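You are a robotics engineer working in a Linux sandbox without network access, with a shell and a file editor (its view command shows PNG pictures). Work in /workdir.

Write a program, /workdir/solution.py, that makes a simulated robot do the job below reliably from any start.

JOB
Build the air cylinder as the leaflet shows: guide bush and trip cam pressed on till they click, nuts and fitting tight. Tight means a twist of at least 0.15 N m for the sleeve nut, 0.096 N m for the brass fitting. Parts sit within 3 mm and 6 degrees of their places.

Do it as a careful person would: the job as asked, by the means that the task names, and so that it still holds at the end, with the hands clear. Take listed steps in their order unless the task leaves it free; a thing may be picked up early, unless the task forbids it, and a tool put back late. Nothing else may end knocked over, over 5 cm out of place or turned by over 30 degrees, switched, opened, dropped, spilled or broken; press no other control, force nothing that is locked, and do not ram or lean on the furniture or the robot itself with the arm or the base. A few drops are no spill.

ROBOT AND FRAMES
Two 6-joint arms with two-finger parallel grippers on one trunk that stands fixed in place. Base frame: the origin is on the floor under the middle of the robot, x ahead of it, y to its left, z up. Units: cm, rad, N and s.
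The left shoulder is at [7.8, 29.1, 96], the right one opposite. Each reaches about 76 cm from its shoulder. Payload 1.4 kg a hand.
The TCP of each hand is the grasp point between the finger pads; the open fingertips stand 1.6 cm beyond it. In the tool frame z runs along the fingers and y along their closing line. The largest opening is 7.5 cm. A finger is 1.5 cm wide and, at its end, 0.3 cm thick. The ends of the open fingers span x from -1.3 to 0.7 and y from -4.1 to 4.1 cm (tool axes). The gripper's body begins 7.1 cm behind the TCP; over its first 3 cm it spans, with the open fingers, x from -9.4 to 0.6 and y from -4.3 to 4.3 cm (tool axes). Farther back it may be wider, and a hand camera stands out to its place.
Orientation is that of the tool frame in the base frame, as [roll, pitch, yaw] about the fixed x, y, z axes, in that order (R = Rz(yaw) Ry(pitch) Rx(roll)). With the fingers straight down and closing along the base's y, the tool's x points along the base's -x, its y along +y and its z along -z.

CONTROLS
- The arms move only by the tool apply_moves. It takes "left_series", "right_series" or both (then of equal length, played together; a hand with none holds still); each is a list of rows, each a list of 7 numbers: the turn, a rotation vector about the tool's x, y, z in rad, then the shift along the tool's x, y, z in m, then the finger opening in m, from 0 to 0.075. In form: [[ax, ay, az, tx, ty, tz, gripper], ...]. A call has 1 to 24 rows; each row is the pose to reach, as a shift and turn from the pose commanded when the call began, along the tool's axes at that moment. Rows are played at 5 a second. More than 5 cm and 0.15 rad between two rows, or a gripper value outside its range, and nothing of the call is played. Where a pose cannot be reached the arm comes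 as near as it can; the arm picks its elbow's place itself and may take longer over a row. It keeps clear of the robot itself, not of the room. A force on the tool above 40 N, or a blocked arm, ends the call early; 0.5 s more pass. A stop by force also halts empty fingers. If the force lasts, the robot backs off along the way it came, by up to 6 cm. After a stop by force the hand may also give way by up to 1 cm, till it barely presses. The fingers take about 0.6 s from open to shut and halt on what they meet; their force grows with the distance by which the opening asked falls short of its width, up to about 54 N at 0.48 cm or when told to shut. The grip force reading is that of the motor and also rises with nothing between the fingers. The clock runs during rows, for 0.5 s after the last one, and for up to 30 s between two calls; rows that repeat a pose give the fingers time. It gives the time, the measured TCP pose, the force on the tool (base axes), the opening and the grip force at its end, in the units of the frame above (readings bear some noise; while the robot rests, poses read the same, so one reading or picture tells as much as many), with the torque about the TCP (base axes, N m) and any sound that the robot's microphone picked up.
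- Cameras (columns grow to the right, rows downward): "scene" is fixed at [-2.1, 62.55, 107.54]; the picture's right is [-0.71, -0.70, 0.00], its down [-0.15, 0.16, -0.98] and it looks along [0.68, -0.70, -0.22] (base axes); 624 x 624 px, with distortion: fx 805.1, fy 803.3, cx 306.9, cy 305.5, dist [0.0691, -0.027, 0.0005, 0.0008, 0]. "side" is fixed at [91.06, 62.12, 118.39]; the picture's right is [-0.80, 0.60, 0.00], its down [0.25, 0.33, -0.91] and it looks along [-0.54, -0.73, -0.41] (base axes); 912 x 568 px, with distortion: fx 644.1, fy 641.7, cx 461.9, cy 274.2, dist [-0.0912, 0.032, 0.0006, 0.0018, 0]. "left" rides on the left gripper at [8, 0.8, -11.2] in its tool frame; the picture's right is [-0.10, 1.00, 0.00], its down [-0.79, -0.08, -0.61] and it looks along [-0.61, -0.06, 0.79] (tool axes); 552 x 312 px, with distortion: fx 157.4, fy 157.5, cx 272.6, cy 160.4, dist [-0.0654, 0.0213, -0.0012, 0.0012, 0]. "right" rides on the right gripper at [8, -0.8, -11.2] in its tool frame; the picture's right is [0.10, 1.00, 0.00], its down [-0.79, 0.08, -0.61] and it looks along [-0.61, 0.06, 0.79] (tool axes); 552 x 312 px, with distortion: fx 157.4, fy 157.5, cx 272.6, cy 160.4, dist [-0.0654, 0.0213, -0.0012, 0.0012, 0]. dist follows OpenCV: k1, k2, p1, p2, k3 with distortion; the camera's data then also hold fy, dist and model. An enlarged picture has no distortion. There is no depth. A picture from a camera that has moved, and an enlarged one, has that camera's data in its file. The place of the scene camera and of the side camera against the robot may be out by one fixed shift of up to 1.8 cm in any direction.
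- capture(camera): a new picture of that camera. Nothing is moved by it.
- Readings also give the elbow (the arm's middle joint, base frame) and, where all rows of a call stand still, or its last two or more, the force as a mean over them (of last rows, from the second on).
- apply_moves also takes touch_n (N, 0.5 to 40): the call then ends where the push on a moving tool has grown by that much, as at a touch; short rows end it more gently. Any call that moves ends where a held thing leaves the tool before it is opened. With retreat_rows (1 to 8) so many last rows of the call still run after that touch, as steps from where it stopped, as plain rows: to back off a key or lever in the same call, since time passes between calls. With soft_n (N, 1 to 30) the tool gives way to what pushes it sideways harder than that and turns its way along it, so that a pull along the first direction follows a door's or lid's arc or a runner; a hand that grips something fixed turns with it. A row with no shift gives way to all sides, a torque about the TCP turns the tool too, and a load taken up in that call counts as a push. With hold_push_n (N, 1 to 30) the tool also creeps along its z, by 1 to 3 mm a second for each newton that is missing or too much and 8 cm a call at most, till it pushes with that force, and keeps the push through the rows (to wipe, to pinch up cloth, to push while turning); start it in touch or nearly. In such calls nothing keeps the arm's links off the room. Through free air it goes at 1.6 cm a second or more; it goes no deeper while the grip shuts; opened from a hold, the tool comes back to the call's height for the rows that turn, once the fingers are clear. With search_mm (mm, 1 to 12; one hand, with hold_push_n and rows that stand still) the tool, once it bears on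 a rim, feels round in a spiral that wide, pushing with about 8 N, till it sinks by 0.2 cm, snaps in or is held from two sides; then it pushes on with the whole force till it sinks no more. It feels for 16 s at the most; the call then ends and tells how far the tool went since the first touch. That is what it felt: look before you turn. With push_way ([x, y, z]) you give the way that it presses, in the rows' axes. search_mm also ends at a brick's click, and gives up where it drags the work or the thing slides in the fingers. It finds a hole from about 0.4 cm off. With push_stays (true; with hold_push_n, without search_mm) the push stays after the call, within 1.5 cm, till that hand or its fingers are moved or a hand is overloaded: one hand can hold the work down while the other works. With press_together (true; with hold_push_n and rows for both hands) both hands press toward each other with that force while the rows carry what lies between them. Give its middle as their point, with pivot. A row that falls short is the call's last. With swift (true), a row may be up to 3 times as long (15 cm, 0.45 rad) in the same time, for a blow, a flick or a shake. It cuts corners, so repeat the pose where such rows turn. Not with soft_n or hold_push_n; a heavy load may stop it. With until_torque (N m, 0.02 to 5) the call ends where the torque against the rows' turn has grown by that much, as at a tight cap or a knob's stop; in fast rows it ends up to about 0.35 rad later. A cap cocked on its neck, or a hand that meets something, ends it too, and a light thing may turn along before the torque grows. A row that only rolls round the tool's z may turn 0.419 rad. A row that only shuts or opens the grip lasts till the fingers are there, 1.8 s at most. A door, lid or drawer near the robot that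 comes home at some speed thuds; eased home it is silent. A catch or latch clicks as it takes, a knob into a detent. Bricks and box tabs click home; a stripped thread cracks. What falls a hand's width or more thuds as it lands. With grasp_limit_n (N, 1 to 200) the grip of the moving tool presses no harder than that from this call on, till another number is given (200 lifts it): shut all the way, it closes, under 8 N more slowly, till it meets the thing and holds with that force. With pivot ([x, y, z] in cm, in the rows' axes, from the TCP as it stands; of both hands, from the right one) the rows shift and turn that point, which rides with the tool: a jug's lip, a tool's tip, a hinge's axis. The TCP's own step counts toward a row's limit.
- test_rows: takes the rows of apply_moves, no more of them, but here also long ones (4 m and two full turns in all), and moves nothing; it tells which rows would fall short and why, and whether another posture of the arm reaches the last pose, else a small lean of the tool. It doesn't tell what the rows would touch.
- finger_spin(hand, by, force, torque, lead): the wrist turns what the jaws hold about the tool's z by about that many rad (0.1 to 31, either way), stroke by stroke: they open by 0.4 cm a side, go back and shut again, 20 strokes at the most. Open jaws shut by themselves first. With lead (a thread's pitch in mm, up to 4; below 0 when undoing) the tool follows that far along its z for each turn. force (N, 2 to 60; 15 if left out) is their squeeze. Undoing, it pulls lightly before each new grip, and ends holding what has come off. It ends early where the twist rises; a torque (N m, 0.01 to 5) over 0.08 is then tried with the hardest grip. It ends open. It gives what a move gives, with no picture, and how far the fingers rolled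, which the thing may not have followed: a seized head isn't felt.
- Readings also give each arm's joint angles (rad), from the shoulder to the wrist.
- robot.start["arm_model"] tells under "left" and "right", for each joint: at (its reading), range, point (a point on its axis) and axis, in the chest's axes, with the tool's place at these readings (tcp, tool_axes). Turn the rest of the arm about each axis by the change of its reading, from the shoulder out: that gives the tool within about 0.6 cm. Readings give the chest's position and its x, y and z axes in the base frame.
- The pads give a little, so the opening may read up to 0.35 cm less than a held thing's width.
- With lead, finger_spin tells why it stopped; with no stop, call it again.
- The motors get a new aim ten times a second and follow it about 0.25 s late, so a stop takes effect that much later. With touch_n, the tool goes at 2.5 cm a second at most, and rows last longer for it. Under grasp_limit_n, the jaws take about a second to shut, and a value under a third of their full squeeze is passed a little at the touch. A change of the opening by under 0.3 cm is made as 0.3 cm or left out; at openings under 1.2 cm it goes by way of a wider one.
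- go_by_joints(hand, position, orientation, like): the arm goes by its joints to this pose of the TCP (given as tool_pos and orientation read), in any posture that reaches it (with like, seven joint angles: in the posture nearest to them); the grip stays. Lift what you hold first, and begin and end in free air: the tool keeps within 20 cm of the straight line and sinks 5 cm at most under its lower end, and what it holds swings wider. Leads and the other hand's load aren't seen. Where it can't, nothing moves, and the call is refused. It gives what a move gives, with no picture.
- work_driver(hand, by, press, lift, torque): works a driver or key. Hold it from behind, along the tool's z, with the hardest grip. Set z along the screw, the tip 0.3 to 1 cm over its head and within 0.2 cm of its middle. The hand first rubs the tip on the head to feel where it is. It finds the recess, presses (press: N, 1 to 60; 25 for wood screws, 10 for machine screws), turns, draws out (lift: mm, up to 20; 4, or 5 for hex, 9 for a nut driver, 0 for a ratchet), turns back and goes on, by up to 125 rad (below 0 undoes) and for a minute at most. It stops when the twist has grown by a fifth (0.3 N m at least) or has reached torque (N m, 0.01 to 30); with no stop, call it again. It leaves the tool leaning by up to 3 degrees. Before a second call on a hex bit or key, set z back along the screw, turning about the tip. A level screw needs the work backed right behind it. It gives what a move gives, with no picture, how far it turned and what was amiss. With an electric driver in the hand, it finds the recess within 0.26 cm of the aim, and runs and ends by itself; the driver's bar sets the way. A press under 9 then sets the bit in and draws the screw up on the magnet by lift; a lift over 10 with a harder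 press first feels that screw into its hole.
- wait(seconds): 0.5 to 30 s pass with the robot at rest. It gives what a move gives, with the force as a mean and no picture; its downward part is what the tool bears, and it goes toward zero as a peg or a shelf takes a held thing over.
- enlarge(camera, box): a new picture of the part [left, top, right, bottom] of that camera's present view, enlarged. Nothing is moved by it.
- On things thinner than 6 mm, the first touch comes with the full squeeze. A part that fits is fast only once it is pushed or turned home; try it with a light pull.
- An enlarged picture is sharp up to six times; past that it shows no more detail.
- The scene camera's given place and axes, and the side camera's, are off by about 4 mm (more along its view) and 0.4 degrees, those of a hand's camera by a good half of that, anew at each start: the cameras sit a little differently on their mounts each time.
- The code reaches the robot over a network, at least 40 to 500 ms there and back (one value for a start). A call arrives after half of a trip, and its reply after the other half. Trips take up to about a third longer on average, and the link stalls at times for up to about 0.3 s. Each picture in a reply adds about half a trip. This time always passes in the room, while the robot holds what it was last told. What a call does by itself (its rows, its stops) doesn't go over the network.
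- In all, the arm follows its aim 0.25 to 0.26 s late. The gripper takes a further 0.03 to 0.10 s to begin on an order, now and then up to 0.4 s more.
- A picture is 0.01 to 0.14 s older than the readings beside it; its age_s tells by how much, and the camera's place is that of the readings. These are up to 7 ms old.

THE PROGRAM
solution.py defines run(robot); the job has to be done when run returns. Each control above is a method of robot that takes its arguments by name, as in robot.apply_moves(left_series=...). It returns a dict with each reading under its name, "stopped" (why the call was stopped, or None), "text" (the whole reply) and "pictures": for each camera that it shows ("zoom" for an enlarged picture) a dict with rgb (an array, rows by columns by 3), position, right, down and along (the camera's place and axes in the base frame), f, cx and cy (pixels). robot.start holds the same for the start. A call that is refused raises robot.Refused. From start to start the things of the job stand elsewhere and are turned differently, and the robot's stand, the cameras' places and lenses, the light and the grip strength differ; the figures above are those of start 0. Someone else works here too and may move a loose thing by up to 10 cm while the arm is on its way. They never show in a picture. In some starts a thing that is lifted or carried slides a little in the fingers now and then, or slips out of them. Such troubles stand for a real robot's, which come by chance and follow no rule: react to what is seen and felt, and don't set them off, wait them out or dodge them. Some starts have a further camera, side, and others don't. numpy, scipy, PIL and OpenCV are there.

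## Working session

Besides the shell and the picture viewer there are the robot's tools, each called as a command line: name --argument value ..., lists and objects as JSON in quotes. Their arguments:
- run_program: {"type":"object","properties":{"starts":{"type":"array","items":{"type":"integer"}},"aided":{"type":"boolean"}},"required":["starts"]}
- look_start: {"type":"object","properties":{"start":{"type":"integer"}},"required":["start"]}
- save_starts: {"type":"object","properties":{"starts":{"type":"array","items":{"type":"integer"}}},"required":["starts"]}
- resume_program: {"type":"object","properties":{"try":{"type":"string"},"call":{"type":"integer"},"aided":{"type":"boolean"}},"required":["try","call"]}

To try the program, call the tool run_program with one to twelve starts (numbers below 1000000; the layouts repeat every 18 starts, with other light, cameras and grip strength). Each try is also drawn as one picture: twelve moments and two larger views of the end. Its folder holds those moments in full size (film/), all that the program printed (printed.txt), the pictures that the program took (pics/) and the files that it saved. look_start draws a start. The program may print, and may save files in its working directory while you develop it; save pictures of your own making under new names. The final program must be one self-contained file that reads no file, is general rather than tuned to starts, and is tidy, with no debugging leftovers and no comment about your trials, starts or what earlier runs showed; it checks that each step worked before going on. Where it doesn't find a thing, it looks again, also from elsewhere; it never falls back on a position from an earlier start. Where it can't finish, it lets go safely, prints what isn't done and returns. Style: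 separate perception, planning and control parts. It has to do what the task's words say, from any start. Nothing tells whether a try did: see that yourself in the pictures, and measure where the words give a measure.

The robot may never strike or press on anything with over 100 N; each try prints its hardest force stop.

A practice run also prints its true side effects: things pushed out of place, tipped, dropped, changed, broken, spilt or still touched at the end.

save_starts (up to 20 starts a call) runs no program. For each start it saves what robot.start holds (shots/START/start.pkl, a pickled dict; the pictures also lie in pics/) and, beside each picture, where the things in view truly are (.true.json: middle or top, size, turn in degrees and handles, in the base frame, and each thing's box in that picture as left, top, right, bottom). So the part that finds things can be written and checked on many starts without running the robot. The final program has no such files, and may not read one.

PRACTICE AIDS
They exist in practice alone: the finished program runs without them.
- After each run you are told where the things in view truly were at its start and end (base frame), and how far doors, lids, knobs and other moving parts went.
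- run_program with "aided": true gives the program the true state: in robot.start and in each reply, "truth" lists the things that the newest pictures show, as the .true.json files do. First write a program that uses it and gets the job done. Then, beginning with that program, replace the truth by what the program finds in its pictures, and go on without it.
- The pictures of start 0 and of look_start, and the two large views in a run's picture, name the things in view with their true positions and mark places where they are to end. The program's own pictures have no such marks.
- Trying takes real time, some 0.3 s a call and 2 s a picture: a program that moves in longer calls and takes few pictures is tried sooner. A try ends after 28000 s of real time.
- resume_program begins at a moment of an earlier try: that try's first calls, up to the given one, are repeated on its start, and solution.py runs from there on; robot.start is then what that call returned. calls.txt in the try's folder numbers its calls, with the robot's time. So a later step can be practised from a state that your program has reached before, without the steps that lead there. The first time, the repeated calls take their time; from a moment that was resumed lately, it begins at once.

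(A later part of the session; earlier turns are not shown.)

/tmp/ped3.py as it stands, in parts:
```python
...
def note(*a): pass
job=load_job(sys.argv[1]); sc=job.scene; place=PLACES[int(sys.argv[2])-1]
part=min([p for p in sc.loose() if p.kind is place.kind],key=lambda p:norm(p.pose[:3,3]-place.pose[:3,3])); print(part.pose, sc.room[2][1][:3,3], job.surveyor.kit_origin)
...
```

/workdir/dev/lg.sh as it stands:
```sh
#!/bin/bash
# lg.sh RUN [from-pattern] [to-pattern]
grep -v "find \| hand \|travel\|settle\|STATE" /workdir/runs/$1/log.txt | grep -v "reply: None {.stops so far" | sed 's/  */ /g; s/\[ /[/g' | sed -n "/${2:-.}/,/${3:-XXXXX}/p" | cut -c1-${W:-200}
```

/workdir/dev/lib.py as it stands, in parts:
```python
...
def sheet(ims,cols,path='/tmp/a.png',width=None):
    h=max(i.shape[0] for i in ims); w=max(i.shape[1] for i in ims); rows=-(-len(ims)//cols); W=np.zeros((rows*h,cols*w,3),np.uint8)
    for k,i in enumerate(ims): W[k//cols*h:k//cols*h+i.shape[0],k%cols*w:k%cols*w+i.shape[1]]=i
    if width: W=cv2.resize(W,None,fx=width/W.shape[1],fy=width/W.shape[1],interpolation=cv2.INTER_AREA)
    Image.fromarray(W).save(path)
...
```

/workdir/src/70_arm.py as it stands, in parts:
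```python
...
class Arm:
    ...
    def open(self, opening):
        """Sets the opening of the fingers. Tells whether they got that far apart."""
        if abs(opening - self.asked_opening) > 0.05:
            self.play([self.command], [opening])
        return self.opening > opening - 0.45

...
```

```bash
cd /workdir; export OMP_NUM_THREADS=1 OPENBLAS_NUM_THREADS=1; sed -i 's/job=load_job(sys.argv\[1\]);/job=load_job(sys.argv[1])[0];/' /tmp/ped3.py; grep -n "def trace_step" -A22 dev/note.py; python3 /tmp/ped3.py runs/024_start39/state_14_954.pkl 14 "(0,0.5,0.9,1.3)" & python3 /tmp/ped3.py runs/024_start38/state_11_476.pkl 11 "(0,)"; wait;  W=190 dev/lg.sh 024_start62 "STEP 11 " "STEP 99 " | grep -v "check " | tail -n 48
```

```text
72:def trace_step(job, index):
73-    save_state(job, str(index))
74-
75-
76-def trace_fit(kind, fit, views):
77-    tiles_ = []
78-    for V in views[:4]:
79-        X, out = fit.pose[:3, 3], 260
80-        u, k = V.project(X), out / (2 * max(8, (kind.radius + 1.0) * V.scale_at(X)))
81-        im = cv2.warpAffine(V.rgb, np.array([[k, 0, out / 2 - k * u[0]], [0, k, out / 2 - k * u[1]]]), (out, out), flags=cv2.INTER_CUBIC)
82-        for q in (V.project(visible_edges(V, kind.shape, fit.pose, [], kind.radius / 12)[0]) - u) * k + out / 2:
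83-            if abs(q).max() < 2e3:
84-                cv2.circle(im, (int(q[0] * 16), int(q[1] * 16)), 8, (255, 0, 255), -1, cv2.LINE_AA, 4)
85-        tiles_.append(im)
86-    if tiles_:
87-        im = np.hstack(tiles_)
88-        cv2.putText(im, "%d %.2f" % (_N[0], fit.share / kind.clarity), (3, 14), 0, 0.5, (255, 255, 0), 1)
89-        cv2.imwrite("fits/%04d.jpg" % _N[0], im[..., ::-1])
90-
91-
92-def describe(h):
93-    g = inverse(h.station.pose) @ h.tool
94-    lean = np.degrees(np.arctan2(g[:3, 2] @ cross(g[:3, 1], Z_AXIS), -g[2, 2]))
[[  0.156  -0.4    -0.903 -20.819]
 [ -0.088  -0.916   0.39  -25.055]
 [ -0.984   0.019  -0.178   0.525]
 [  0.      0.      0.      1.   ]] [-39.508   4.22  -74.676] [39. -3. 75.]
0 5s 252 MB [r t17 l-110 r16 c1.7 at [-20.8 -25.1   0.5] tilt 100 z [-0.3 -0.2 -1. ] gap -0.0] > [r t19 l-110 r2 c0.1 at [ -8.5 -16.5   1.1] tilt 90 z [ 0.2 -0.3 -0.9] gap 4.6] | [r t19 l70 r2 c0.1 at [ -8.5 -16.5   1.1] tilt 90 z [-0.2  0.3 -0.9] gap 9.0] > [r t70 l70 r4 c0.2 at [-2.2 -2.2 15.7] tilt 0 z [ 0.9  0.2 -0.3] gap 4.1]
[[ 0.327 -0.869 -0.372 12.705]
 [ 0.143 -0.344  0.928  6.827]
 [-0.934 -0.356  0.012  1.086]
 [ 0.     0.     0.     1.   ]] [-54.271  -5.475 -74.642] [55.  5. 72.]
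0 6s 244 MB [l t50 l-40 r4 c0.3 at [12.7  6.8  1.3] tilt 89 z [ 0.4 -0.6 -0.6] gap 9.0] > [l t50 l-40 r2 c0.2 at [-16.  -22.5   1.1] tilt 90 z [ 0.4 -0.7 -0.6] gap 9.0] | [r t30 l60 r2 c0.1 at [-16.  -22.5   1.1] tilt 90 z [ 0.2 -0.4 -0.9] gap 9.0] > [r t59 l60 r4 c0.1 at [ 2.2  2.2 15.7] tilt 0 z [ 0.6  0.6 -0.5] gap 9.0]
0.5 48s 1498 MB [r t30 l-130 r2 c3.2 at [-20.8 -25.1   0.8] tilt 100 z [-0.5 -0.1 -0.9] gap 0.8] > [r t16 l-130 r4 c0.1 at [  5.  -22.5   1.5] tilt 110 z [-0.3  0.1 -1. ] gap 9.0] | [r t50 l-60 r2 c0.2 at [  5.  -22.5   1.5] tilt 110 z [ 0.7 -0.4 -0.6] gap 9.0] > [r t59 l-60 r4 c0.1 at [-2.2 -2.2 15.7] tilt 0 z [-0.2  0.8 -0.5] gap 9.0]
0.9 35s 2014 MB None
1.3 32s 2105 MB None
2987 1021 #652 grip width 2.05 of 2.20 force 56.5
3002 1026 #653 turn 2.28 total 21.9 height 0.28 limit 0.12 False off [0.132 0. 0.019] F [-2.8, -2.5, 0.3] T [-0.13, -0.04, 0.07] | true [2.2 2.2 15.3] yaw -98.0 tilt 0 
3009 1031 #654 grip width 2.05 of 2.20 force 57.2
3028 1036 #655 turn 2.28 total 24.1 height 0.24 limit 0.12 False off [0.142 -0.017 0.055] F [3.1, 0.3, 0.6] T [-0.24, 0.28, 0.05] | true [2.2 2.2 15.3] yaw 131.0 tilt 0 
3037 1040 #656 grip width 2.05 of 2.20 force 57.0
3057 1045 #657 turn 2.28 total 26.4 height 0.20 limit 0.12 False off [0.143 -0.008 0.012] F [0.1, -0.8, 0.0] T [-0.35, 0.15, 0.02] | true [2.2 2.2 15.3] yaw 1.0 tilt 0 
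3065 1050 #658 grip width 2.05 of 2.20 force 56.9
3081 1054 #659 turn 2.28 total 28.7 height 0.17 limit 0.12 False off [0.173 -0.038 -0.112] F [0.2, -1.8, 0.3] T [-0.33, 0.18, 0.04] | true [2.2 2.2 15.2] yaw -130.0 tilt 0 
3089 1059 #660 grip width 2.08 of 2.20 force 57.2
3107 1063 #661 turn 2.28 total 31.0 height 0.13 limit 0.12 False off [0.142 0.001 -0.036] F [0.1, -0.3, -0.1] T [-0.31, 0.3, 0.05] | true [2.2 2.2 15.2] yaw 98.0 tilt 0 
3116 1068 #662 grip width 2.08 of 2.20 force 57.3
3132 1072 #663 turn 2.28 total 33.3 height 0.09 limit 0.12 False off [0.122 -0.018 0.091] F [2.2, 0.0, 0.5] T [-0.24, 0.47, 0.04] | true [2.2 2.2 15.2] yaw -33.0 tilt 0 
3140 1077 #664 grip width 2.08 of 2.20 force 56.7
3148 1079 #665 turn 0.88 total 34.1 height 0.08 limit 0.12 False off [0.057 0.099 0.129] F [1.9, -0.2, 3.2] T [0.0, -0.2, 0.04] | true [2.2 2.2 15.1] yaw -83.0 tilt 0 
3159 1084 #673 lying sleeve nut merit 1.09 [-0.053 -0.055 0.021 -0.012 0.005 -0. ] | at [2.15 2.14 15.17] tilt 0.7 | true [2.2 2.2 15.1] tilt 0
3159 1084 #673 STEP 12 screw on a sleeve nut
3159 1084 #673 misfit sleeve nut 71.84 
3160 1084 #673 PLAN sleeve nut 0.5 [r t28 l-60 r2 c0.0 at [-11.5 -18.8 1. ]] [r t59 l-60 r2 c0.2 at [2.2 -2.2 15.7]]
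3172 1094 #678 lying sleeve nut merit 0.82 [0.274 -0.056 0.027 -0.011 0. -0.003] | at [-11.22 -18.9 1.05] tilt 89.4 | true [-11.2 -18.8 1.1] tilt 90
3176 1103 #681 grip width 2.05 of 2.20 force 57.4
3192 1109 #687 held sleeve nut merit 0.66 n 213 [-0.156 0.021 0.34 0. -0.03 0. ] | at [2.14 -2.23 17.8 ] tilt 2.5 | true [2.1 -2.4 18.2] tilt 1
3193 1109 #687 held sleeve nut merit 0.66 n 212 [-0.162 0.023 0.35 0.002 -0.03 0. ] | at [2.14 -2.22 17.79] tilt 2.6 | true [2.1 -2.4 18.2] tilt 1
3201 1120 #690 peck [0. 0.] sunk 0.65 off [0.083 0.051] F [-0.3, 1.9, -0.2] | at [2.27 -2.16 15.55] tilt 1.1 | true [2.2 -2.3 15.9] tilt 0
3213 1120 #694 held sleeve nut merit 0.68 n 226 [-0.013 0.011 0.011 0.003 -0.001 0.005] | at [2.2 -2.06 15.5 ] tilt 1.1 | true [2.2 -2.3 15.9] tilt 0
3214 1120 #694 held sleeve nut merit 0.66 n 226 [-0.012 0.006 0.009 0. -0.001 0.003] | at [2.19 -2.06 15.5 ] tilt 1.0 | true [2.2 -2.3 15.9] tilt 0
3214 1120 #694 insert 0 miss [-0.017 0.118 -0.197] tilt 0.02 F [-0.3, 1.9, -0.2]
3230 1126 #700 lying sleeve nut merit 0.78 [0.184 0.977 -0.692 0.384 -0.099 -0. ] | at [2.38 -1.22 15.01] tilt 22.7 | true [2.2 -2.2 15.7] tilt 0
3230 1126 #700 misfit sleeve nut 3.32 
3232 1126 #700 PLAN sleeve nut 0.5 [r t28 l40 r6 c0.2 at [2.4 -1.2 15. ]] [r t40 l40 r2 c0.1 at [2.2 -2.2 15.7]]
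3246 1137 #705 lying sleeve nut merit 0.42 [0.369 0.075 -0.47 -0.152 -0.015 -0.021] | at [2.75 -1.15 14.54] tilt 14.8 | true [2.2 -2.2 15.7] tilt 0
3257 1146 #711 lying sleeve nut merit 0.67 [0.391 0.132 -0.797 -0.382 0.104 0.002] | at [2.78 -1.09 14.21] tilt 0.3 | true [2.2 -2.2 15.7] tilt 0
3269 1154 #717 lying sleeve nut merit 0.66 [0.221 0.391 -0.492 0.008 0. -0. ] | at [3. -0.7 13.72] tilt 0.7 | true [2.2 -2.2 15.7] tilt 0
3269 1154 #717 misfit sleeve nut 6.14 
3284 1154 #717 PLAN sleeve nut 2.8 [r t29 l30 r6 c1.9 at [3. -0.7 14. ]] [r t29 l30 r2 c0.1 at [2.2 -2.2 15.7]]
3307 1175 #722 lying sleeve nut merit 0.72 [0.018 0.032 -0.042 0.003 -0.006 -0. ] | at [3.01 -0.67 13.68] tilt 0.8 | true [2.2 -2.2 15.7] tilt 0
3315 1184 #724 reply: stopped in row 10 (right hand): the force on the tool changed by as much as was asked; the commanded pose now lies on the row's line, as far along as the tool got {}
3319 1186 #725 SETBACK the fingers met something on their way down
3319 1186 #725 misfit sleeve nut 6.33 
3335 1186 #725 PLAN sleeve nut 4.7 [r t19 l20 r4 c3.9 at [3. -0.7 13.9]] [r t20 l20 r2 c0.1 at [2.2 -2.2 15.7]]
3354 1204 #730 lying sleeve nut merit 0.71 [-0.013 -0.018 0.009 -0.008 0.008 0. ] | at [3. -0.69 13.69] tilt 0.5 | true [2.2 -2.2 15.7] tilt 0
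3360 1210 #732 reply: stopped in row 6 (right hand): the force on the tool changed by as much as was asked; the commanded pose now lies on the row's line, as far along as the tool got {}
3362 1212 #733 SETBACK the fingers met something on their way down
3362 1212 #733 misfit sleeve nut 6.29 
3375 1212 #733 PLAN sleeve nut 3.0 [r t50 l-50 r8 c1.9 at [3. -0.7 13.9]] [r t49 l-50 r2 c0.2 at [2.2 -2.2 15.7]]
3394 1231 #738 lying sleeve nut merit 0.39 [-0.331 -0.101 -0.031 -0.026 -0.082 0. ] | at [2.67 -0.79 13.65] tilt 4.4 | true [2.2 -2.2 15.7] tilt 0
3409 1242 #745 lying sleeve nut merit 0.71 [-1.295 0.504 -1.315 -0.499 -0.204 0.003] | at [1.71 -0.18 12.37] tilt 30.4 | true [2.2 2.2 15.1] tilt 0
3422 1255 #751 lying sleeve nut merit 0.40 [0.221 0.087 0.048 0.018 0.101 -0.05 ] | at [1.93 -0.1 12.42] tilt 27.8 | true [2.2 2.2 15.1] tilt 0
3423 1258 #752 misfit sleeve nut 12.27 
```

```bash
cd /workdir; export OMP_NUM_THREADS=1 OPENBLAS_NUM_THREADS=1; python3 - <<'E'
exec(open('/workdir/dev/lib.py').read())
ims=[np.array(Image.open(f'runs/024_start62/fits/{n:04d}.jpg')) for n in (673,687,694,700,705,711,722)]
sheet(ims,1)
E
cat src/30_vision.py
```

```text
# =============================================================================================
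# Perception: cameras, and the fit of a model's edges to pictures
# =============================================================================================

def camera_pose(picture):
    """The pose in the base frame that the robot gives for a picture's camera."""
    u, _, vt = np.linalg.svd(np.array([picture["right"], picture["down"], picture["along"]], float).T)
    return frame(picture["position"], u @ vt)


class View:
    """A picture, the pose of its camera, and the robot's bodies that may stand in its way."""

    def __init__(self, camera, picture, pose, blockers=()):
        self.camera, self.pose, self.blockers = camera, pose, list(blockers)
        self.rgb = np.ascontiguousarray(picture["rgb"][..., :3])
        self.focal = np.array([picture["f"], picture.get("fy", picture["f"])], float)
        self.centre = np.array([picture["cx"], picture["cy"]], float) - 0.5
        self.distortion = np.array(picture.get("dist", np.zeros(5)), float)
        self.size = np.array(self.rgb.shape[1::-1])
        self.tone = 16 * np.sqrt(self.rgb.astype(np.float32) + 4)

    @property
    def eye(self):
        return self.pose[:3, 3]

    def project(self, points):
        """Pixels of points; what is behind the camera or far to its side lands outside the picture."""
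        local = (np.asarray(points, float) - self.eye) @ self.pose[:3, :3]
        depth = np.maximum(local[..., 2], 1e-3)
        x, y = local[..., 0] / depth, local[..., 1] / depth
        if self.distortion.any():
            k1, k2, p1, p2, k3 = self.distortion
            r2 = np.minimum(x * x + y * y, 1.6 * np.sum((self.size / 2 / self.focal) ** 2))
            radial = 1 + r2 * (k1 + r2 * (k2 + r2 * k3))
            x, y = np.clip(x, -9, 9), np.clip(y, -9, 9)
            x, y = (x * radial + 2 * p1 * x * y + p2 * (r2 + 2 * x * x),
                    y * radial + 2 * p2 * x * y + p1 * (r2 + 2 * y * y))
        pixels = np.stack([x, y], -1) * self.focal + self.centre
        return np.where(local[..., 2:] > 0.5, np.clip(pixels, -9e3, 9e3), -9e3)

    def rays(self, pixels):
        """Directions in which pixels look."""
        flat = (np.asarray(pixels, float).reshape(-1, 1, 2) - self.centre) / self.focal
        if self.distortion.any():
            flat = cv2.undistortPoints(flat, np.eye(3), self.distortion)
        return unit(np.c_[flat[:, 0], np.ones(len(flat))] @ self.pose[:3, :3].T)

    def shows(self, pixels, border=0):
        return ((pixels >= border) & (pixels <= self.size - 1 - border)).all(-1)

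    def scale_at(self, point):
        """Pixels per cm at a point."""
        return self.focal[0] / max(3.0, (point - self.eye) @ self.pose[:3, 2])


def sample(image, pixels):
    """Bilinear samples of an image at a 2-D array of pixels."""
    pixels = np.asarray(pixels, np.float32)
    return cv2.remap(image, pixels[..., 0], pixels[..., 1], cv2.INTER_LINEAR, borderMode=cv2.BORDER_REPLICATE)


def visible_edges(view, shape, pose, occluders, spacing):
    """Points and tangents of those edges of a body that the view shows."""
    eye = transform(inverse(pose), view.eye)
    local, tangents = shape.edge_points(eye, spacing)
    points = transform(pose, local)
    keep = np.flatnonzero(view.shows(view.project(points), 3))
    keep = keep[~hidden_by([(shape, pose), *occluders], points[keep], view.eye)]
    keep = keep[~hidden_by(view.blockers, points[keep], view.eye, -0.06)]
    return points[keep], tangents[keep] @ pose[:3, :3].T


class Marks:
    """What a picture shows across the expected edges of a model.

    For each model point: the offsets (pixels along the edge's normal) and strengths of the
    clearest steps or white lines near it, and how its own offset changes as the point moves.
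    """

    CANDIDATES, STEP = 4, 0.5

    def __init__(self, view, points, tangents, reach, line_width=None, weight=1.0):
        pixels = view.project(points)
        along = unit(view.project(points + 0.01 * tangents) - pixels)
        across = along[:, ::-1] * [-1, 1]
        slopes = [((view.project(points + 0.01 * axis) - pixels) * across).sum(1) / 0.01 for axis in np.eye(3)]
        self.points, self.slopes, self.reach, self.weight = points, np.stack(slopes, 1), reach, weight
        blur = 0.8 if line_width is None else float(np.clip(0.35 * line_width, 0.8, 3.0))
        offsets = np.arange(-reach - 3 * blur, reach + 3 * blur + 0.01, self.STEP)
        grid = pixels[:, None] + across[:, None] * offsets[None, :, None]
        profiles = sum(sample(view.tone, grid + slide * along[:, None]) for slide in (-1.3, 0, 1.3)) / 3
        if line_width is None:
            slope = gaussian_filter1d(profiles, blur / self.STEP, axis=1, order=1) / self.STEP
            response = np.sqrt((slope ** 2).mean(2))
        else:
            bend = gaussian_filter1d(profiles[..., 0], blur / self.STEP, axis=1, order=2)
            response = -bend * (blur / self.STEP) ** 2
        left, middle, right = response[:, :-2], response[:, 1:-1], response[:, 2:]
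        peaks = np.where((middle > left) & (middle >= right) & (np.abs(offsets[1:-1]) <= reach)
                         & view.shows(grid[:, 1:-1], 2), np.maximum(middle, 0), 0)
        places = offsets[1:-1] + self.STEP * 0.5 * (left - right) / np.minimum(left - 2 * middle + right, -1e-6)
        best = np.argsort(-peaks, axis=1)[:, :self.CANDIDATES]
        heights = np.take_along_axis(peaks, best, 1)
        self.offsets = np.clip(np.take_along_axis(places, best, 1), -2 * reach, 2 * reach)
        self.strengths = heights ** 2 / (heights ** 2 + 3.0 ** 2 + (0.3 * heights[:, :1]) ** 2)

    def jacobian(self, about):
        """Change of the offsets as the points shift and turn about a place."""
        return np.c_[self.slopes, np.cross(self.points - about, self.slopes)]


class Fit:
    """A fitted pose, its covariance, and how many of the expected edge points were found."""

    def __init__(self, pose, covariance, expected, found):
        self.pose, self.covariance, self.expected, self.found = pose, covariance, expected, found
        self.share = found / max(expected, 1)

    def spread_at(self, point):
        """Standard deviation of a point that rides with the pose, in its worst direction."""
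        lever = np.c_[np.eye(3), -cross_matrix(point - self.pose[:3, 3])]
        return float(np.sqrt(np.linalg.eigvalsh(lever @ self.covariance @ lever.T)[-1]))


def stiffness(shift, turn, axes=None):
    """Information matrix of a pose known to within these spreads along and about the given axes."""
    axes = np.kron(np.eye(2), np.eye(3) if axes is None else axes)
    return axes @ np.diag(1 / np.r_[np.ones(3) * shift, np.ones(3) * turn] ** 2) @ axes.T


def narrowing(first, last):
    """Tolerances that close in from first to last."""
    count = max(2, int(np.log(max(first, last) / last) / np.log(1.7)) + 2)
    return tuple(np.geomspace(max(first, last), last, count))


def align(pose, find_marks, tolerances, prior_information, prior=None, sign=1):
    """Moves a pose until the model's edges lie on those of the pictures.

    find_marks(pose, tolerance) gives the Marks for a pose. With sign -1 the pose is that of the
    camera and the model stands still.
    """
    prior = pose if prior is None else prior
    information, expected, found = prior_information, 0, 0.0
    for tolerance in tolerances:
        marks = find_marks(pose, tolerance)
        if not marks:
            break
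        jacobian = sign * np.vstack([m.jacobian(pose[:3, 3]) for m in marks])
        offsets, strengths = np.vstack([m.offsets for m in marks]), np.vstack([m.strengths for m in marks])
        reach = np.concatenate([np.full(len(m.points), m.reach) for m in marks])
        trust = np.concatenate([np.full(len(m.points), m.weight) for m in marks])
        pull = prior_information @ difference(prior, pose)
        motion = np.zeros(6)
        for share in (0.6, 0.6, 0.45, 0.45, 0.33, 0.33, 0.25, 0.25):
            width = np.maximum(share * reach, 0.7)
            match = strengths * np.exp(-0.5 * ((offsets - (jacobian @ motion)[:, None]) / width[:, None]) ** 2)
            total = match.sum(1)
            target = (match * offsets).sum(1) / (total + 1e-9)
            weight = trust * total / (total + 0.25) / (1.0 + width ** 2)
            information = prior_information + jacobian.T @ (jacobian * weight[:, None])
            motion = np.linalg.solve(information, pull + jacobian.T @ (weight * target))
        pose = moved(pose, motion)
        expected, found = float(trust.sum()), float(trust @ match.max(1))
    return Fit(pose, np.linalg.inv(information), expected, found)


def body_marks(view, shape, pose, occluders, tolerance, weight=1.0, line_width=None, pixel_spacing=4):
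    """Marks of one body in one view, as a list; tolerance is how far off it may be, in cm."""
    scale = view.scale_at(pose[:3, 3])
    points, tangents = visible_edges(view, shape, pose, occluders, np.clip(pixel_spacing / scale, 0.06, 0.6))
    if len(points) < 4:
        return []
    scale = view.scale_at(np.median(points, 0))
    return [Marks(view, points, tangents, float(np.clip(tolerance * scale, 1.6, 24)),
                  line_width and line_width * scale, weight)]


def fit_camera(views, pose, prior_information, tolerances, landmarks=(), carried=(), occluders=()):
    """Finds the pose of the camera that took the views.

    landmarks are further bodies of known pose, occluders only hide things, and carried bodies
    (posed in the camera's frame) ride with the camera.
    """
    standing = list(views[0].blockers)

    def set_pose(candidate):
        for view in views:
            view.pose, view.blockers = candidate, standing + [(shape, candidate @ place) for shape, place in carried]

    def find_marks(candidate, tolerance):
        set_pose(candidate)
        fixed, marks = [(FIXTURE, np.eye(4)), *landmarks], []
        for view in views:
            marks += body_marks(view, PATTERN, np.eye(4), [*fixed, *occluders], tolerance, 1.0, PRINT_WIDTH)
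            if tolerance > 0.25:
                marks += body_marks(view, MAT, np.eye(4), [*fixed, *occluders], tolerance, 0.5)
            for body in fixed:
                marks += body_marks(view, *body, [b for b in [*fixed, *occluders] if b is not body], tolerance, 0.5)
        return marks

    fit = align(pose, find_marks, tolerances, prior_information, sign=-1)
    for view in views:
        view.blockers = standing
    return fit


def fit_mount(pictures, openings, mount):
    """Finds the pose of a hand's camera in the tool frame from its pictures of the fingers."""
    def find_marks(candidate, tolerance):
        return [marks for picture, opening in zip(pictures, openings) for finger in finger_bodies(np.eye(4), opening)
                for marks in body_marks(View("hand", picture, candidate), *finger, [], tolerance)]

    fits = [align(moved(mount, np.r_[mount[:3, :3] @ shift, 0, 0, 0]), find_marks, (0.5, 0.35, 0.2, 0.1, 0.05, 0.05),
                  stiffness((0.2, 0.2, 0.35), 0.004, mount[:3, :3]), mount, -1)
            for shift in ((0, 0, 0), (0.3, 0, 0), (-0.3, 0, 0), (0, 0.3, 0), (0, -0.3, 0))]
    return max(fits, key=lambda fit: fit.share)


def mat_likeness(view):
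    """A blurred picture of how green each pixel is, from 0 to 1."""
    red, green, blue = np.log(cv2.GaussianBlur(view.rgb.astype(np.float32), (0, 0), 1.0) + 8).transpose(2, 0, 1)
    greenness = np.minimum((green - red) / 0.25, (green - blue) / 0.06)
    return cv2.GaussianBlur(np.clip(greenness - 0.3, 0, 1).astype(np.float32), (0, 0), 1.5)


def find_kit(views):
    """Roughly where the kit frame's origin is, from views posed in the base frame."""
    xs, ys = np.meshgrid(np.arange(0.0, 100), np.arange(-60.0, 60), indexing="ij")
    around_x, around_y = np.meshgrid(np.arange(-25, 26), np.arange(-33, 34), indexing="ij")
    on_mat = (around_x >= MAT_X[0]) & (around_x <= MAT_X[1]) & (around_y >= MAT_Y[0]) & (around_y <= MAT_Y[1])
    votes = np.where(on_mat, 1, -1.5).astype(np.float32)
    likenesses, best = [mat_likeness(view) for view in views], (-np.inf, None)
    for z in np.arange(62.0, 88):
        pixels = [view.project(np.stack([xs, ys, np.full(xs.shape, z)], -1)) for view in views]
        seen = np.array([sample(likeness, at) * view.shows(at) for view, likeness, at in zip(views, likenesses, pixels)])
        scores = cv2.filter2D(seen.sum(0) ** 1.5, -1, votes, borderType=cv2.BORDER_CONSTANT)
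        at = np.unravel_index(scores.argmax(), scores.shape)
        if scores[at] > best[0]:
            best = scores[at], np.array([xs[at], ys[at], z])
    return best[1]


def aim_at_mat(view, span):
    """Turns the view's camera by up to span about each axis so that the mat's outline is matched."""
    xs, ys = np.meshgrid(np.arange(MAT_X[0] - 3.2, MAT_X[1] + 4, 1.6), np.arange(MAT_Y[0] - 3.2, MAT_Y[1] + 4, 1.6))
    points = np.c_[xs.ravel(), ys.ravel(), np.zeros(xs.size)] + [0.5, 0.5, 0]
    on_mat = MAT.hulls[0].distance(points - [0, 0, 0.4]) < 0
    on_plate = (np.abs(points[:, 0]) < 4.7) & (np.abs(points[:, 1]) < 9.1)
    votes = np.where(on_mat & ~on_plate, 1.0, -1.5)
    points[on_plate, 2] = 1.4
    likeness, best = mat_likeness(view), view.pose
    for step, count in ((span / 5, 5), (span / 15, 2)):
        steps = np.arange(-count, count + 1) * step
        poses, scores = [best @ frame(axes=rotation(turn)) for turn in itertools.product(steps, repeat=3)], []
        for view.pose in poses:
            pixels = view.project(points)
            scores.append((sample(likeness, pixels[None])[0] * view.shows(pixels)) @ votes)
        best = poses[int(np.argmax(scores))]
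    return best
```

View /tmp/a.png

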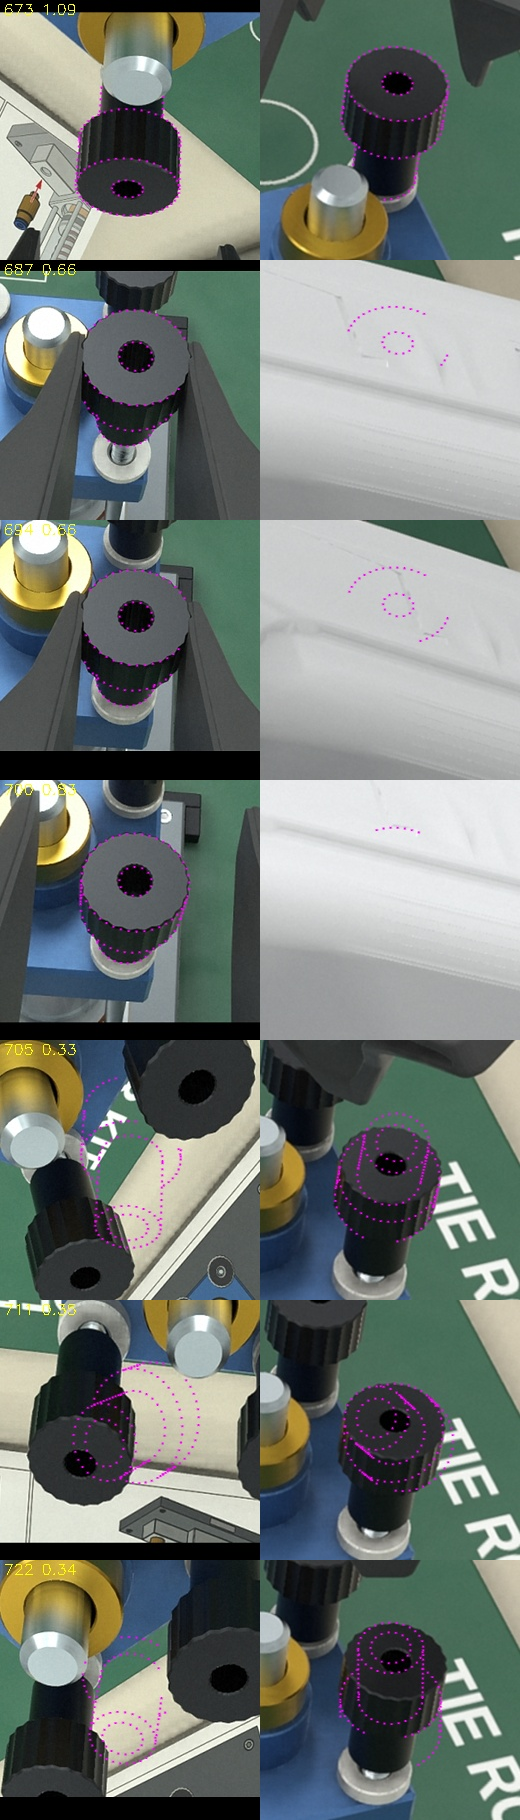

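```bash
cd /workdir; for s in 36 38 39 45 47 49 50 62 70; do echo "== $s"; grep -n "SETBACK" runs/024_start$s/log.txt | sed 's/  */ /g' | cut -c1-110 | head -8; done; W=200 dev/lg.sh 024_start38 "STEP 11 " "STEP 99 " | head; grep "#47[6-9] \|#48[0-9] " runs/024_start38/log.txt | grep "hand \|travel" | cut -c1-170
```

```text
== 36
381:1703 624 #568 SETBACK the sleeve nut slipped out of the fingers
417:1823 700 #633 SETBACK the sleeve nut slipped out of the fingers
452:1947 772 #697 SETBACK the sleeve nut slipped out of the fingers
1003:6226 2311 #1428 SETBACK the trip cam is not where it should be
== 38
== 39
361:2559 723 #539 SETBACK the sleeve nut slipped out of the fingers
420:2947 941 #653 SETBACK the sleeve nut is not where it should be
619:4768 1679 #962 SETBACK the fingers met something on their way down
623:4777 1687 #963 SETBACK the right arm was stopped on its way
630:4792 1699 #970 SETBACK the fingers met something on their way down
638:4807 1710 #977 SETBACK the fingers met something on their way down
643:4814 1716 #979 SETBACK the right arm was stopped on its way
648:4821 1722 #981 SETBACK the right arm was stopped on its way
== 45
243:1498 519 #358 SETBACK the fingers met something on their way down
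503:3399 1230 #749 SETBACK the fingers did not close on the sleeve nut
612:4692 1618 #892 SETBACK the fingers did not close on the sleeve nut
== 47
112: 825 246 #168 SETBACK the piston slipped out of the fingers
921:6458 2489 #1289 SETBACK the trip cam does not click
== 49
138:1165 376 #207 SETBACK the fingers met something on their way down
144:1256 412 #218 SETBACK the fingers met something on their way down
153:1316 450 #232 SETBACK the fingers did not close on the barrel
== 50
== 62
141:1283 292 #187 SETBACK the piston is not where it should be
544:3319 1186 #725 SETBACK the fingers met something on their way down
551:3362 1212 #733 SETBACK the fingers met something on their way down
== 70
77: 739 200 #119 SETBACK the buffer ring has moved in the fingers
1834 866 #476 STEP 11 screw on a sleeve nut
1835 866 #476 misfit sleeve nut 63.56 
1845 866 #476 PLAN sleeve nut 4.0 [l t50 l-40 r4 c0.3 at [12.7 6.8 1.3]] [l t50 l-40 r2 c0.2 at [-16. -22.5 1.1]]
1864 883 #482 lying sleeve nut merit 0.85 [0.32 0.034 0.04 -0.01 -0.004 -0.01 ] | at [13.02 6.86 1.13] tilt 89.9 | true [12.9 6.9 1.1] tilt 90
1864 883 #482 misfit sleeve nut 63.38 
1873 883 #482 PLAN sleeve nut 4.2 [l t51 l-40 r4 c0.5 at [13. 6.9 1.4]] [l t50 l-40 r2 c0.2 at [-16. -22.5 1.1]]
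1890 894 #488 lying sleeve nut merit 0.78 [0.704 -0.083 0.115 -0.017 -0.007 0.013] | at [13.73 6.78 1.24] tilt 91.0 | true [12.9 6.9 1.1] tilt 90
1892 900 #489 misfit sleeve nut 62.86 
1901 900 #489 PLAN sleeve nut 4.5 [l t52 l-40 r4 c0.8 at [13.7 6.8 1.5]] [l t50 l-40 r2 c0.2 at [-16. -22.5 1.1]]
1910 907 #493 lying sleeve nut merit 0.64 [0.302 -0.105 -0.15 0.017 0.007 -0.016] | at [14.03 6.67 1.09] tilt 89.9 | true [12.9 6.9 1.1] tilt 90
1856  883 #479 travel left 3 q [-0.148  1.252  0.734  0.565  0.631  0.966] lag [ 0.023 -0.172 -0.09  -0.005  0.004 -0.005]
1859  883 #481 hand left doubt 0.15 share 0.56 found 132 [-0.437  0.052  0.138  0.002 -0.005 -0.001]
1879  894 #483 travel left 2 q [-0.142  1.336  0.588  0.65   0.641  0.971] lag [-0.373 -0.065 -0.784  0.005  0.024 -0.002]
1885  894 #487 hand left doubt 0.15 share 0.38 found 88 [ 0.003  0.013 -0.058  0.001  0.001 -0.001]
```

```bash
cd /workdir; W=190 dev/lg.sh 024_start45 "STEP 12 " "STEP 15 " | grep -v " turn \|grip width 2.0\|check \|peck" | head -70
```

```text
3085 1077 #682 STEP 12 screw on a sleeve nut
3085 1077 #682 misfit sleeve nut 72.84 
3086 1077 #682 PLAN sleeve nut 0.8 [l t17 l60 r8 c0.1 at [-18.9 -7.7 1. ]] [l t59 l60 r4 c0.7 at [2.2 -2.2 15.7]]
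3107 1098 #690 lying sleeve nut merit 0.77 [-0.191 0.501 0.037 -0.03 0.009 -0.106] | at [-19.14 -7.2 1.01] tilt 76.0 | true [-19.1 -7.2 1. ] tilt 77
3107 1098 #690 misfit sleeve nut 73.05 
3110 1098 #690 PLAN sleeve nut 0.9 [l t15 l60 r8 c0.2 at [-19.1 -7.2 1. ]] [l t59 l60 r4 c0.7 at [2.2 -2.2 15.7]]
3126 1108 #695 lying sleeve nut merit 0.79 [-0.003 0.001 -0.001 0.001 0.001 0.003] | at [-19.14 -7.19 1.01] tilt 76.0 | true [-19.1 -7.2 1. ] tilt 77
3160 1132 #706 held sleeve nut merit 0.79 n 489 [0.059 -0.008 0.164 -0.006 0.025 0.012] | at [2.09 -2.19 19.37] tilt 2.5 | true [2.1 -2.2 19.4] tilt 2
3162 1132 #706 held sleeve nut merit 0.80 n 488 [0.06 -0.008 0.165 -0.002 0.024 0.014] | at [2.09 -2.19 19.36] tilt 2.5 | true [2.1 -2.2 19.4] tilt 2
3183 1142 #712 held sleeve nut merit 0.82 n 514 [-0.005 -0.008 0.023 -0.001 0.006 0.003] | at [2.04 -2.11 17.14] tilt 1.5 | true [2.1 -2.1 17.1] tilt 1
3218 1155 #720 held sleeve nut merit 0.83 n 497 [-0.007 -0.004 0.004 0. -0.018 -0. ] | at [2.22 -2.2 15.64] tilt 0.4 | true [2.2 -2.2 15.7] tilt 0
3218 1155 #720 insert 0 miss [0.031 0.006 -0.056] tilt 0.01 F [-5.7, 4.2, 1.0]
3237 1164 #727 lying sleeve nut merit 0.75 [0.02 -0.01 -0.009 0.015 0.002 0. ] | at [2.22 -2.21 15.69] tilt 0.9 | true [2.2 -2.2 15.7] tilt 0
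3237 1164 #727 misfit sleeve nut 0.11 IN
3238 1164 #727 STROKE [l t50 l50 r2 c0.3 at [2.2 -2.2 15.7]] 0.79 -1.05
3252 1176 #733 lying sleeve nut merit 0.75 [-0.004 0.011 -0.011 -0.001 0.002 -0.001] | at [2.22 -2.2 15.68] tilt 0.8 | true [2.2 -2.2 15.7] tilt 0
3259 1188 #736 grip width 2.12 of 2.20 force 15.3
3289 1204 #742 grip width 2.12 of 2.20 force 15.7
3345 1216 #744 reply: None {'heard': 'pop'}
3354 1218 #745 grip width 3.83 of 2.20 force 53.0
3396 1227 #747 reply: None {'heard': 'snap'}
3399 1230 #749 SETBACK the fingers did not close on the sleeve nut
3400 1230 #749 STROKE [r t40 l40 r4 c0.0 at [2.2 -2.2 15.6]] 0.65 -0.85
3420 1241 #756 lying sleeve nut merit 0.81 [0.006 0.016 -0.021 0.007 -0.002 -0. ] | at [2.21 -2.18 15.61] tilt 0.4 | true [2.2 -2.2 15.6] tilt 0
3431 1254 #760 grip width 2.12 of 2.20 force 15.7
3460 1267 #765 grip width 2.12 of 2.20 force 15.7
3534 1290 #771 grip width 2.10 of 2.20 force 53.1
4094 1361 #781 grip width 2.10 of 2.20 force 53.1
4176 1394 #789 grip width 2.10 of 2.20 force 52.8
4306 1436 #799 grip width 2.10 of 2.20 force 53.3
4366 1453 #811 lying sleeve nut merit 0.78 [0.031 0.015 0.039 0.006 0.002 -0. ] | at [2.23 -2.19 15.19] tilt 0.4 | true [2.2 -2.2 15.2] tilt 0
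4366 1453 #811 STEP 13 screw on a sleeve nut
4366 1453 #811 misfit sleeve nut 63.58 
4366 1453 #811 PLAN sleeve nut 0.3 [l t0 l90 r2 c0.0 at [-17.8 8.7 1.1]] [l t90 l90 r4 c0.3 at [-2.2 2.2 15.7]]
4384 1470 #817 lying sleeve nut merit 0.68 [-0.026 -0.272 0.003 -0.003 -0.016 -0.004] | at [-17.78 8.47 1.08] tilt 89.6 | true [-17.8 8.5 1.1] tilt 90
4417 1490 #828 held sleeve nut merit 0.74 n 546 [0.051 0.007 0.173 0. 0.006 0.013] | at [-2.23 2.12 19.58] tilt 1.0 | true [-2.2 2.1 19.6] tilt 1
4418 1490 #828 held sleeve nut merit 0.74 n 545 [0.051 0.007 0.174 0.005 0.006 0.013] | at [-2.23 2.12 19.57] tilt 1.0 | true [-2.2 2.1 19.6] tilt 1
4433 1499 #834 held sleeve nut merit 0.79 n 605 [0.007 -0.002 -0.041 0. -0.013 0.002] | at [-2.36 2.22 17.07] tilt 0.4 | true [-2.4 2.2 17.1] tilt 0
4435 1499 #834 held sleeve nut merit 0.78 n 606 [0.004 -0.003 -0.04 0.008 -0.012 0.002] | at [-2.36 2.22 17.07] tilt 0.4 | true [-2.4 2.2 17.1] tilt 0
4486 1519 #849 held sleeve nut merit 0.86 n 618 [0.018 -0.007 -0.014 0. -0.005 0.002] | at [-2.18 2.24 15.86] tilt 1.3 | true [-2.2 2.3 15.9] tilt 1
4486 1519 #849 insert 0 miss [0.048 0.032 0.16 ] tilt 0.02 F [-2.1, -0.1, 1.8]
4503 1530 #856 lying sleeve nut merit 0.92 [0.012 -0.016 -0.044 0.007 -0.004 0. ] | at [-2.19 2.18 15.66] tilt 0.4 | true [-2.2 2.2 15.7] tilt 0
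4503 1530 #856 misfit sleeve nut 0.07 IN
4503 1530 #856 STROKE [l t80 l80 r2 c0.1 at [-2.2 2.2 15.7]] 1.11 -1.37
4515 1538 #862 lying sleeve nut merit 0.88 [0.001 0.009 -0.004 -0.001 0.002 -0. ] | at [-2.19 2.19 15.65] tilt 0.3 | true [-2.2 2.2 15.7] tilt 0
4521 1550 #865 grip width 2.10 of 2.20 force 16.0
4565 1574 #875 grip width 2.15 of 2.20 force 15.8
4615 1590 #882 reply: stopped in row 1 (left hand): the torque grew by the amount asked; the commanded pose is now the measured one {}
4672 1610 #888 grip width 0.00 of 2.20 force 38.1
4692 1618 #892 SETBACK the fingers did not close on the sleeve nut
4692 1618 #892 STROKE [l t40 l40 r4 c0.0 at [-2.2 2.2 15.5]] 0.79 -1.24
4704 1622 #898 lying sleeve nut merit 0.89 [-0.003 0.037 0.048 0.004 -0.006 -0. ] | at [-2.2 2.24 15.6 ] tilt 0.4 | true [-2.2 2.3 15.6] tilt 0
4713 1640 #904 grip width 2.10 of 2.20 force 16.0
4732 1652 #908 grip width 2.12 of 2.20 force 16.2
5063 1774 #944 lying sleeve nut merit 0.85 [0.005 0.033 -0.002 0.007 -0.005 -0. ] | at [-2.19 2.23 15.15] tilt 0.5 | true [-2.2 2.2 15.2] tilt 0
5063 1774 #944 STEP 14 screw on a sleeve nut
5063 1774 #944 misfit sleeve nut 77.47 
5063 1774 #944 PLAN sleeve nut 0.5 [r t20 l70 r2 c0.0 at [-14.5 -21.9 1.1]] [r t70 l70 r2 c0.3 at [-2.2 -2.2 15.7]]
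5077 1791 #950 lying sleeve nut merit 0.71 [0.244 -0.072 -0.029 0.006 -0.003 -0.005] | at [-14.25 -21.99 1.04] tilt 89.7 | true [-14.2 -22. 1.1] tilt 90
5107 1809 #960 held sleeve nut merit 0.79 n 490 [0.017 0.009 0.072 -0.009 0.015 0.027] | at [-2.02 -2.31 17.87] tilt 2.0 | true [-2. -2.3 17.8] tilt 1
5109 1809 #960 held sleeve nut merit 0.72 n 481 [0.05 0.025 0.075 -0.008 0.008 0.021] | at [-2.03 -2.29 17.84] tilt 1.5 | true [-2. -2.3 17.8] tilt 1
5165 1828 #970 held sleeve nut merit 0.77 n 554 [0.106 0.024 -0.088 0.013 0.059 -0.043] | at [-2.05 -2.09 15.96] tilt 3.3 | true [-2. -2.1 16. ] tilt 3
5166 1828 #970 held sleeve nut merit 0.76 n 556 [0.111 0.023 -0.088 0.008 0.059 -0.048] | at [-2.05 -2.09 15.95] tilt 3.4 | true [-2. -2.1 16. ] tilt 3
5166 1828 #970 insert 0 miss [0.083 0.06 0.262] tilt 0.06 F [-3.7, -0.8, 5.9]
5192 1836 #976 held sleeve nut merit 0.78 n 527 [-0.042 0.007 0.047 -0.004 0.001 0.012] | at [-2.31 -2.08 16.73] tilt 1.6 | true [-2.3 -2.1 16.8] tilt 2
5193 1836 #976 held sleeve nut merit 0.78 n 528 [-0.043 0.006 0.047 -0.005 0.001 0.013] | at [-2.31 -2.08 16.73] tilt 1.6 | true [-2.3 -2.1 16.8] tilt 2
5228 1847 #984 held sleeve nut merit 0.80 n 560 [0. 0.001 0.021 0.002 -0.024 -0.007] | at [-2.2 -2.16 15.65] tilt 0.7 | true [-2.2 -2.1 15.7] tilt 0
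5229 1847 #984 held sleeve nut merit 0.78 n 562 [0.003 -0.001 0.021 -0.007 -0.026 -0.009] | at [-2.2 -2.16 15.65] tilt 0.7 | true [-2.2 -2.1 15.7] tilt 0
5229 1847 #984 insert 1 miss [0.01 0.024 -0.05 ] tilt 0.01 F [-5.6, -1.1, 3.8]
5255 1856 #991 lying sleeve nut merit 0.84 [0.009 0.034 -0.036 0.004 -0.005 0.001] | at [-2.19 -2.17 15.66] tilt 0.4 | true [-2.2 -2.1 15.7] tilt 0
```

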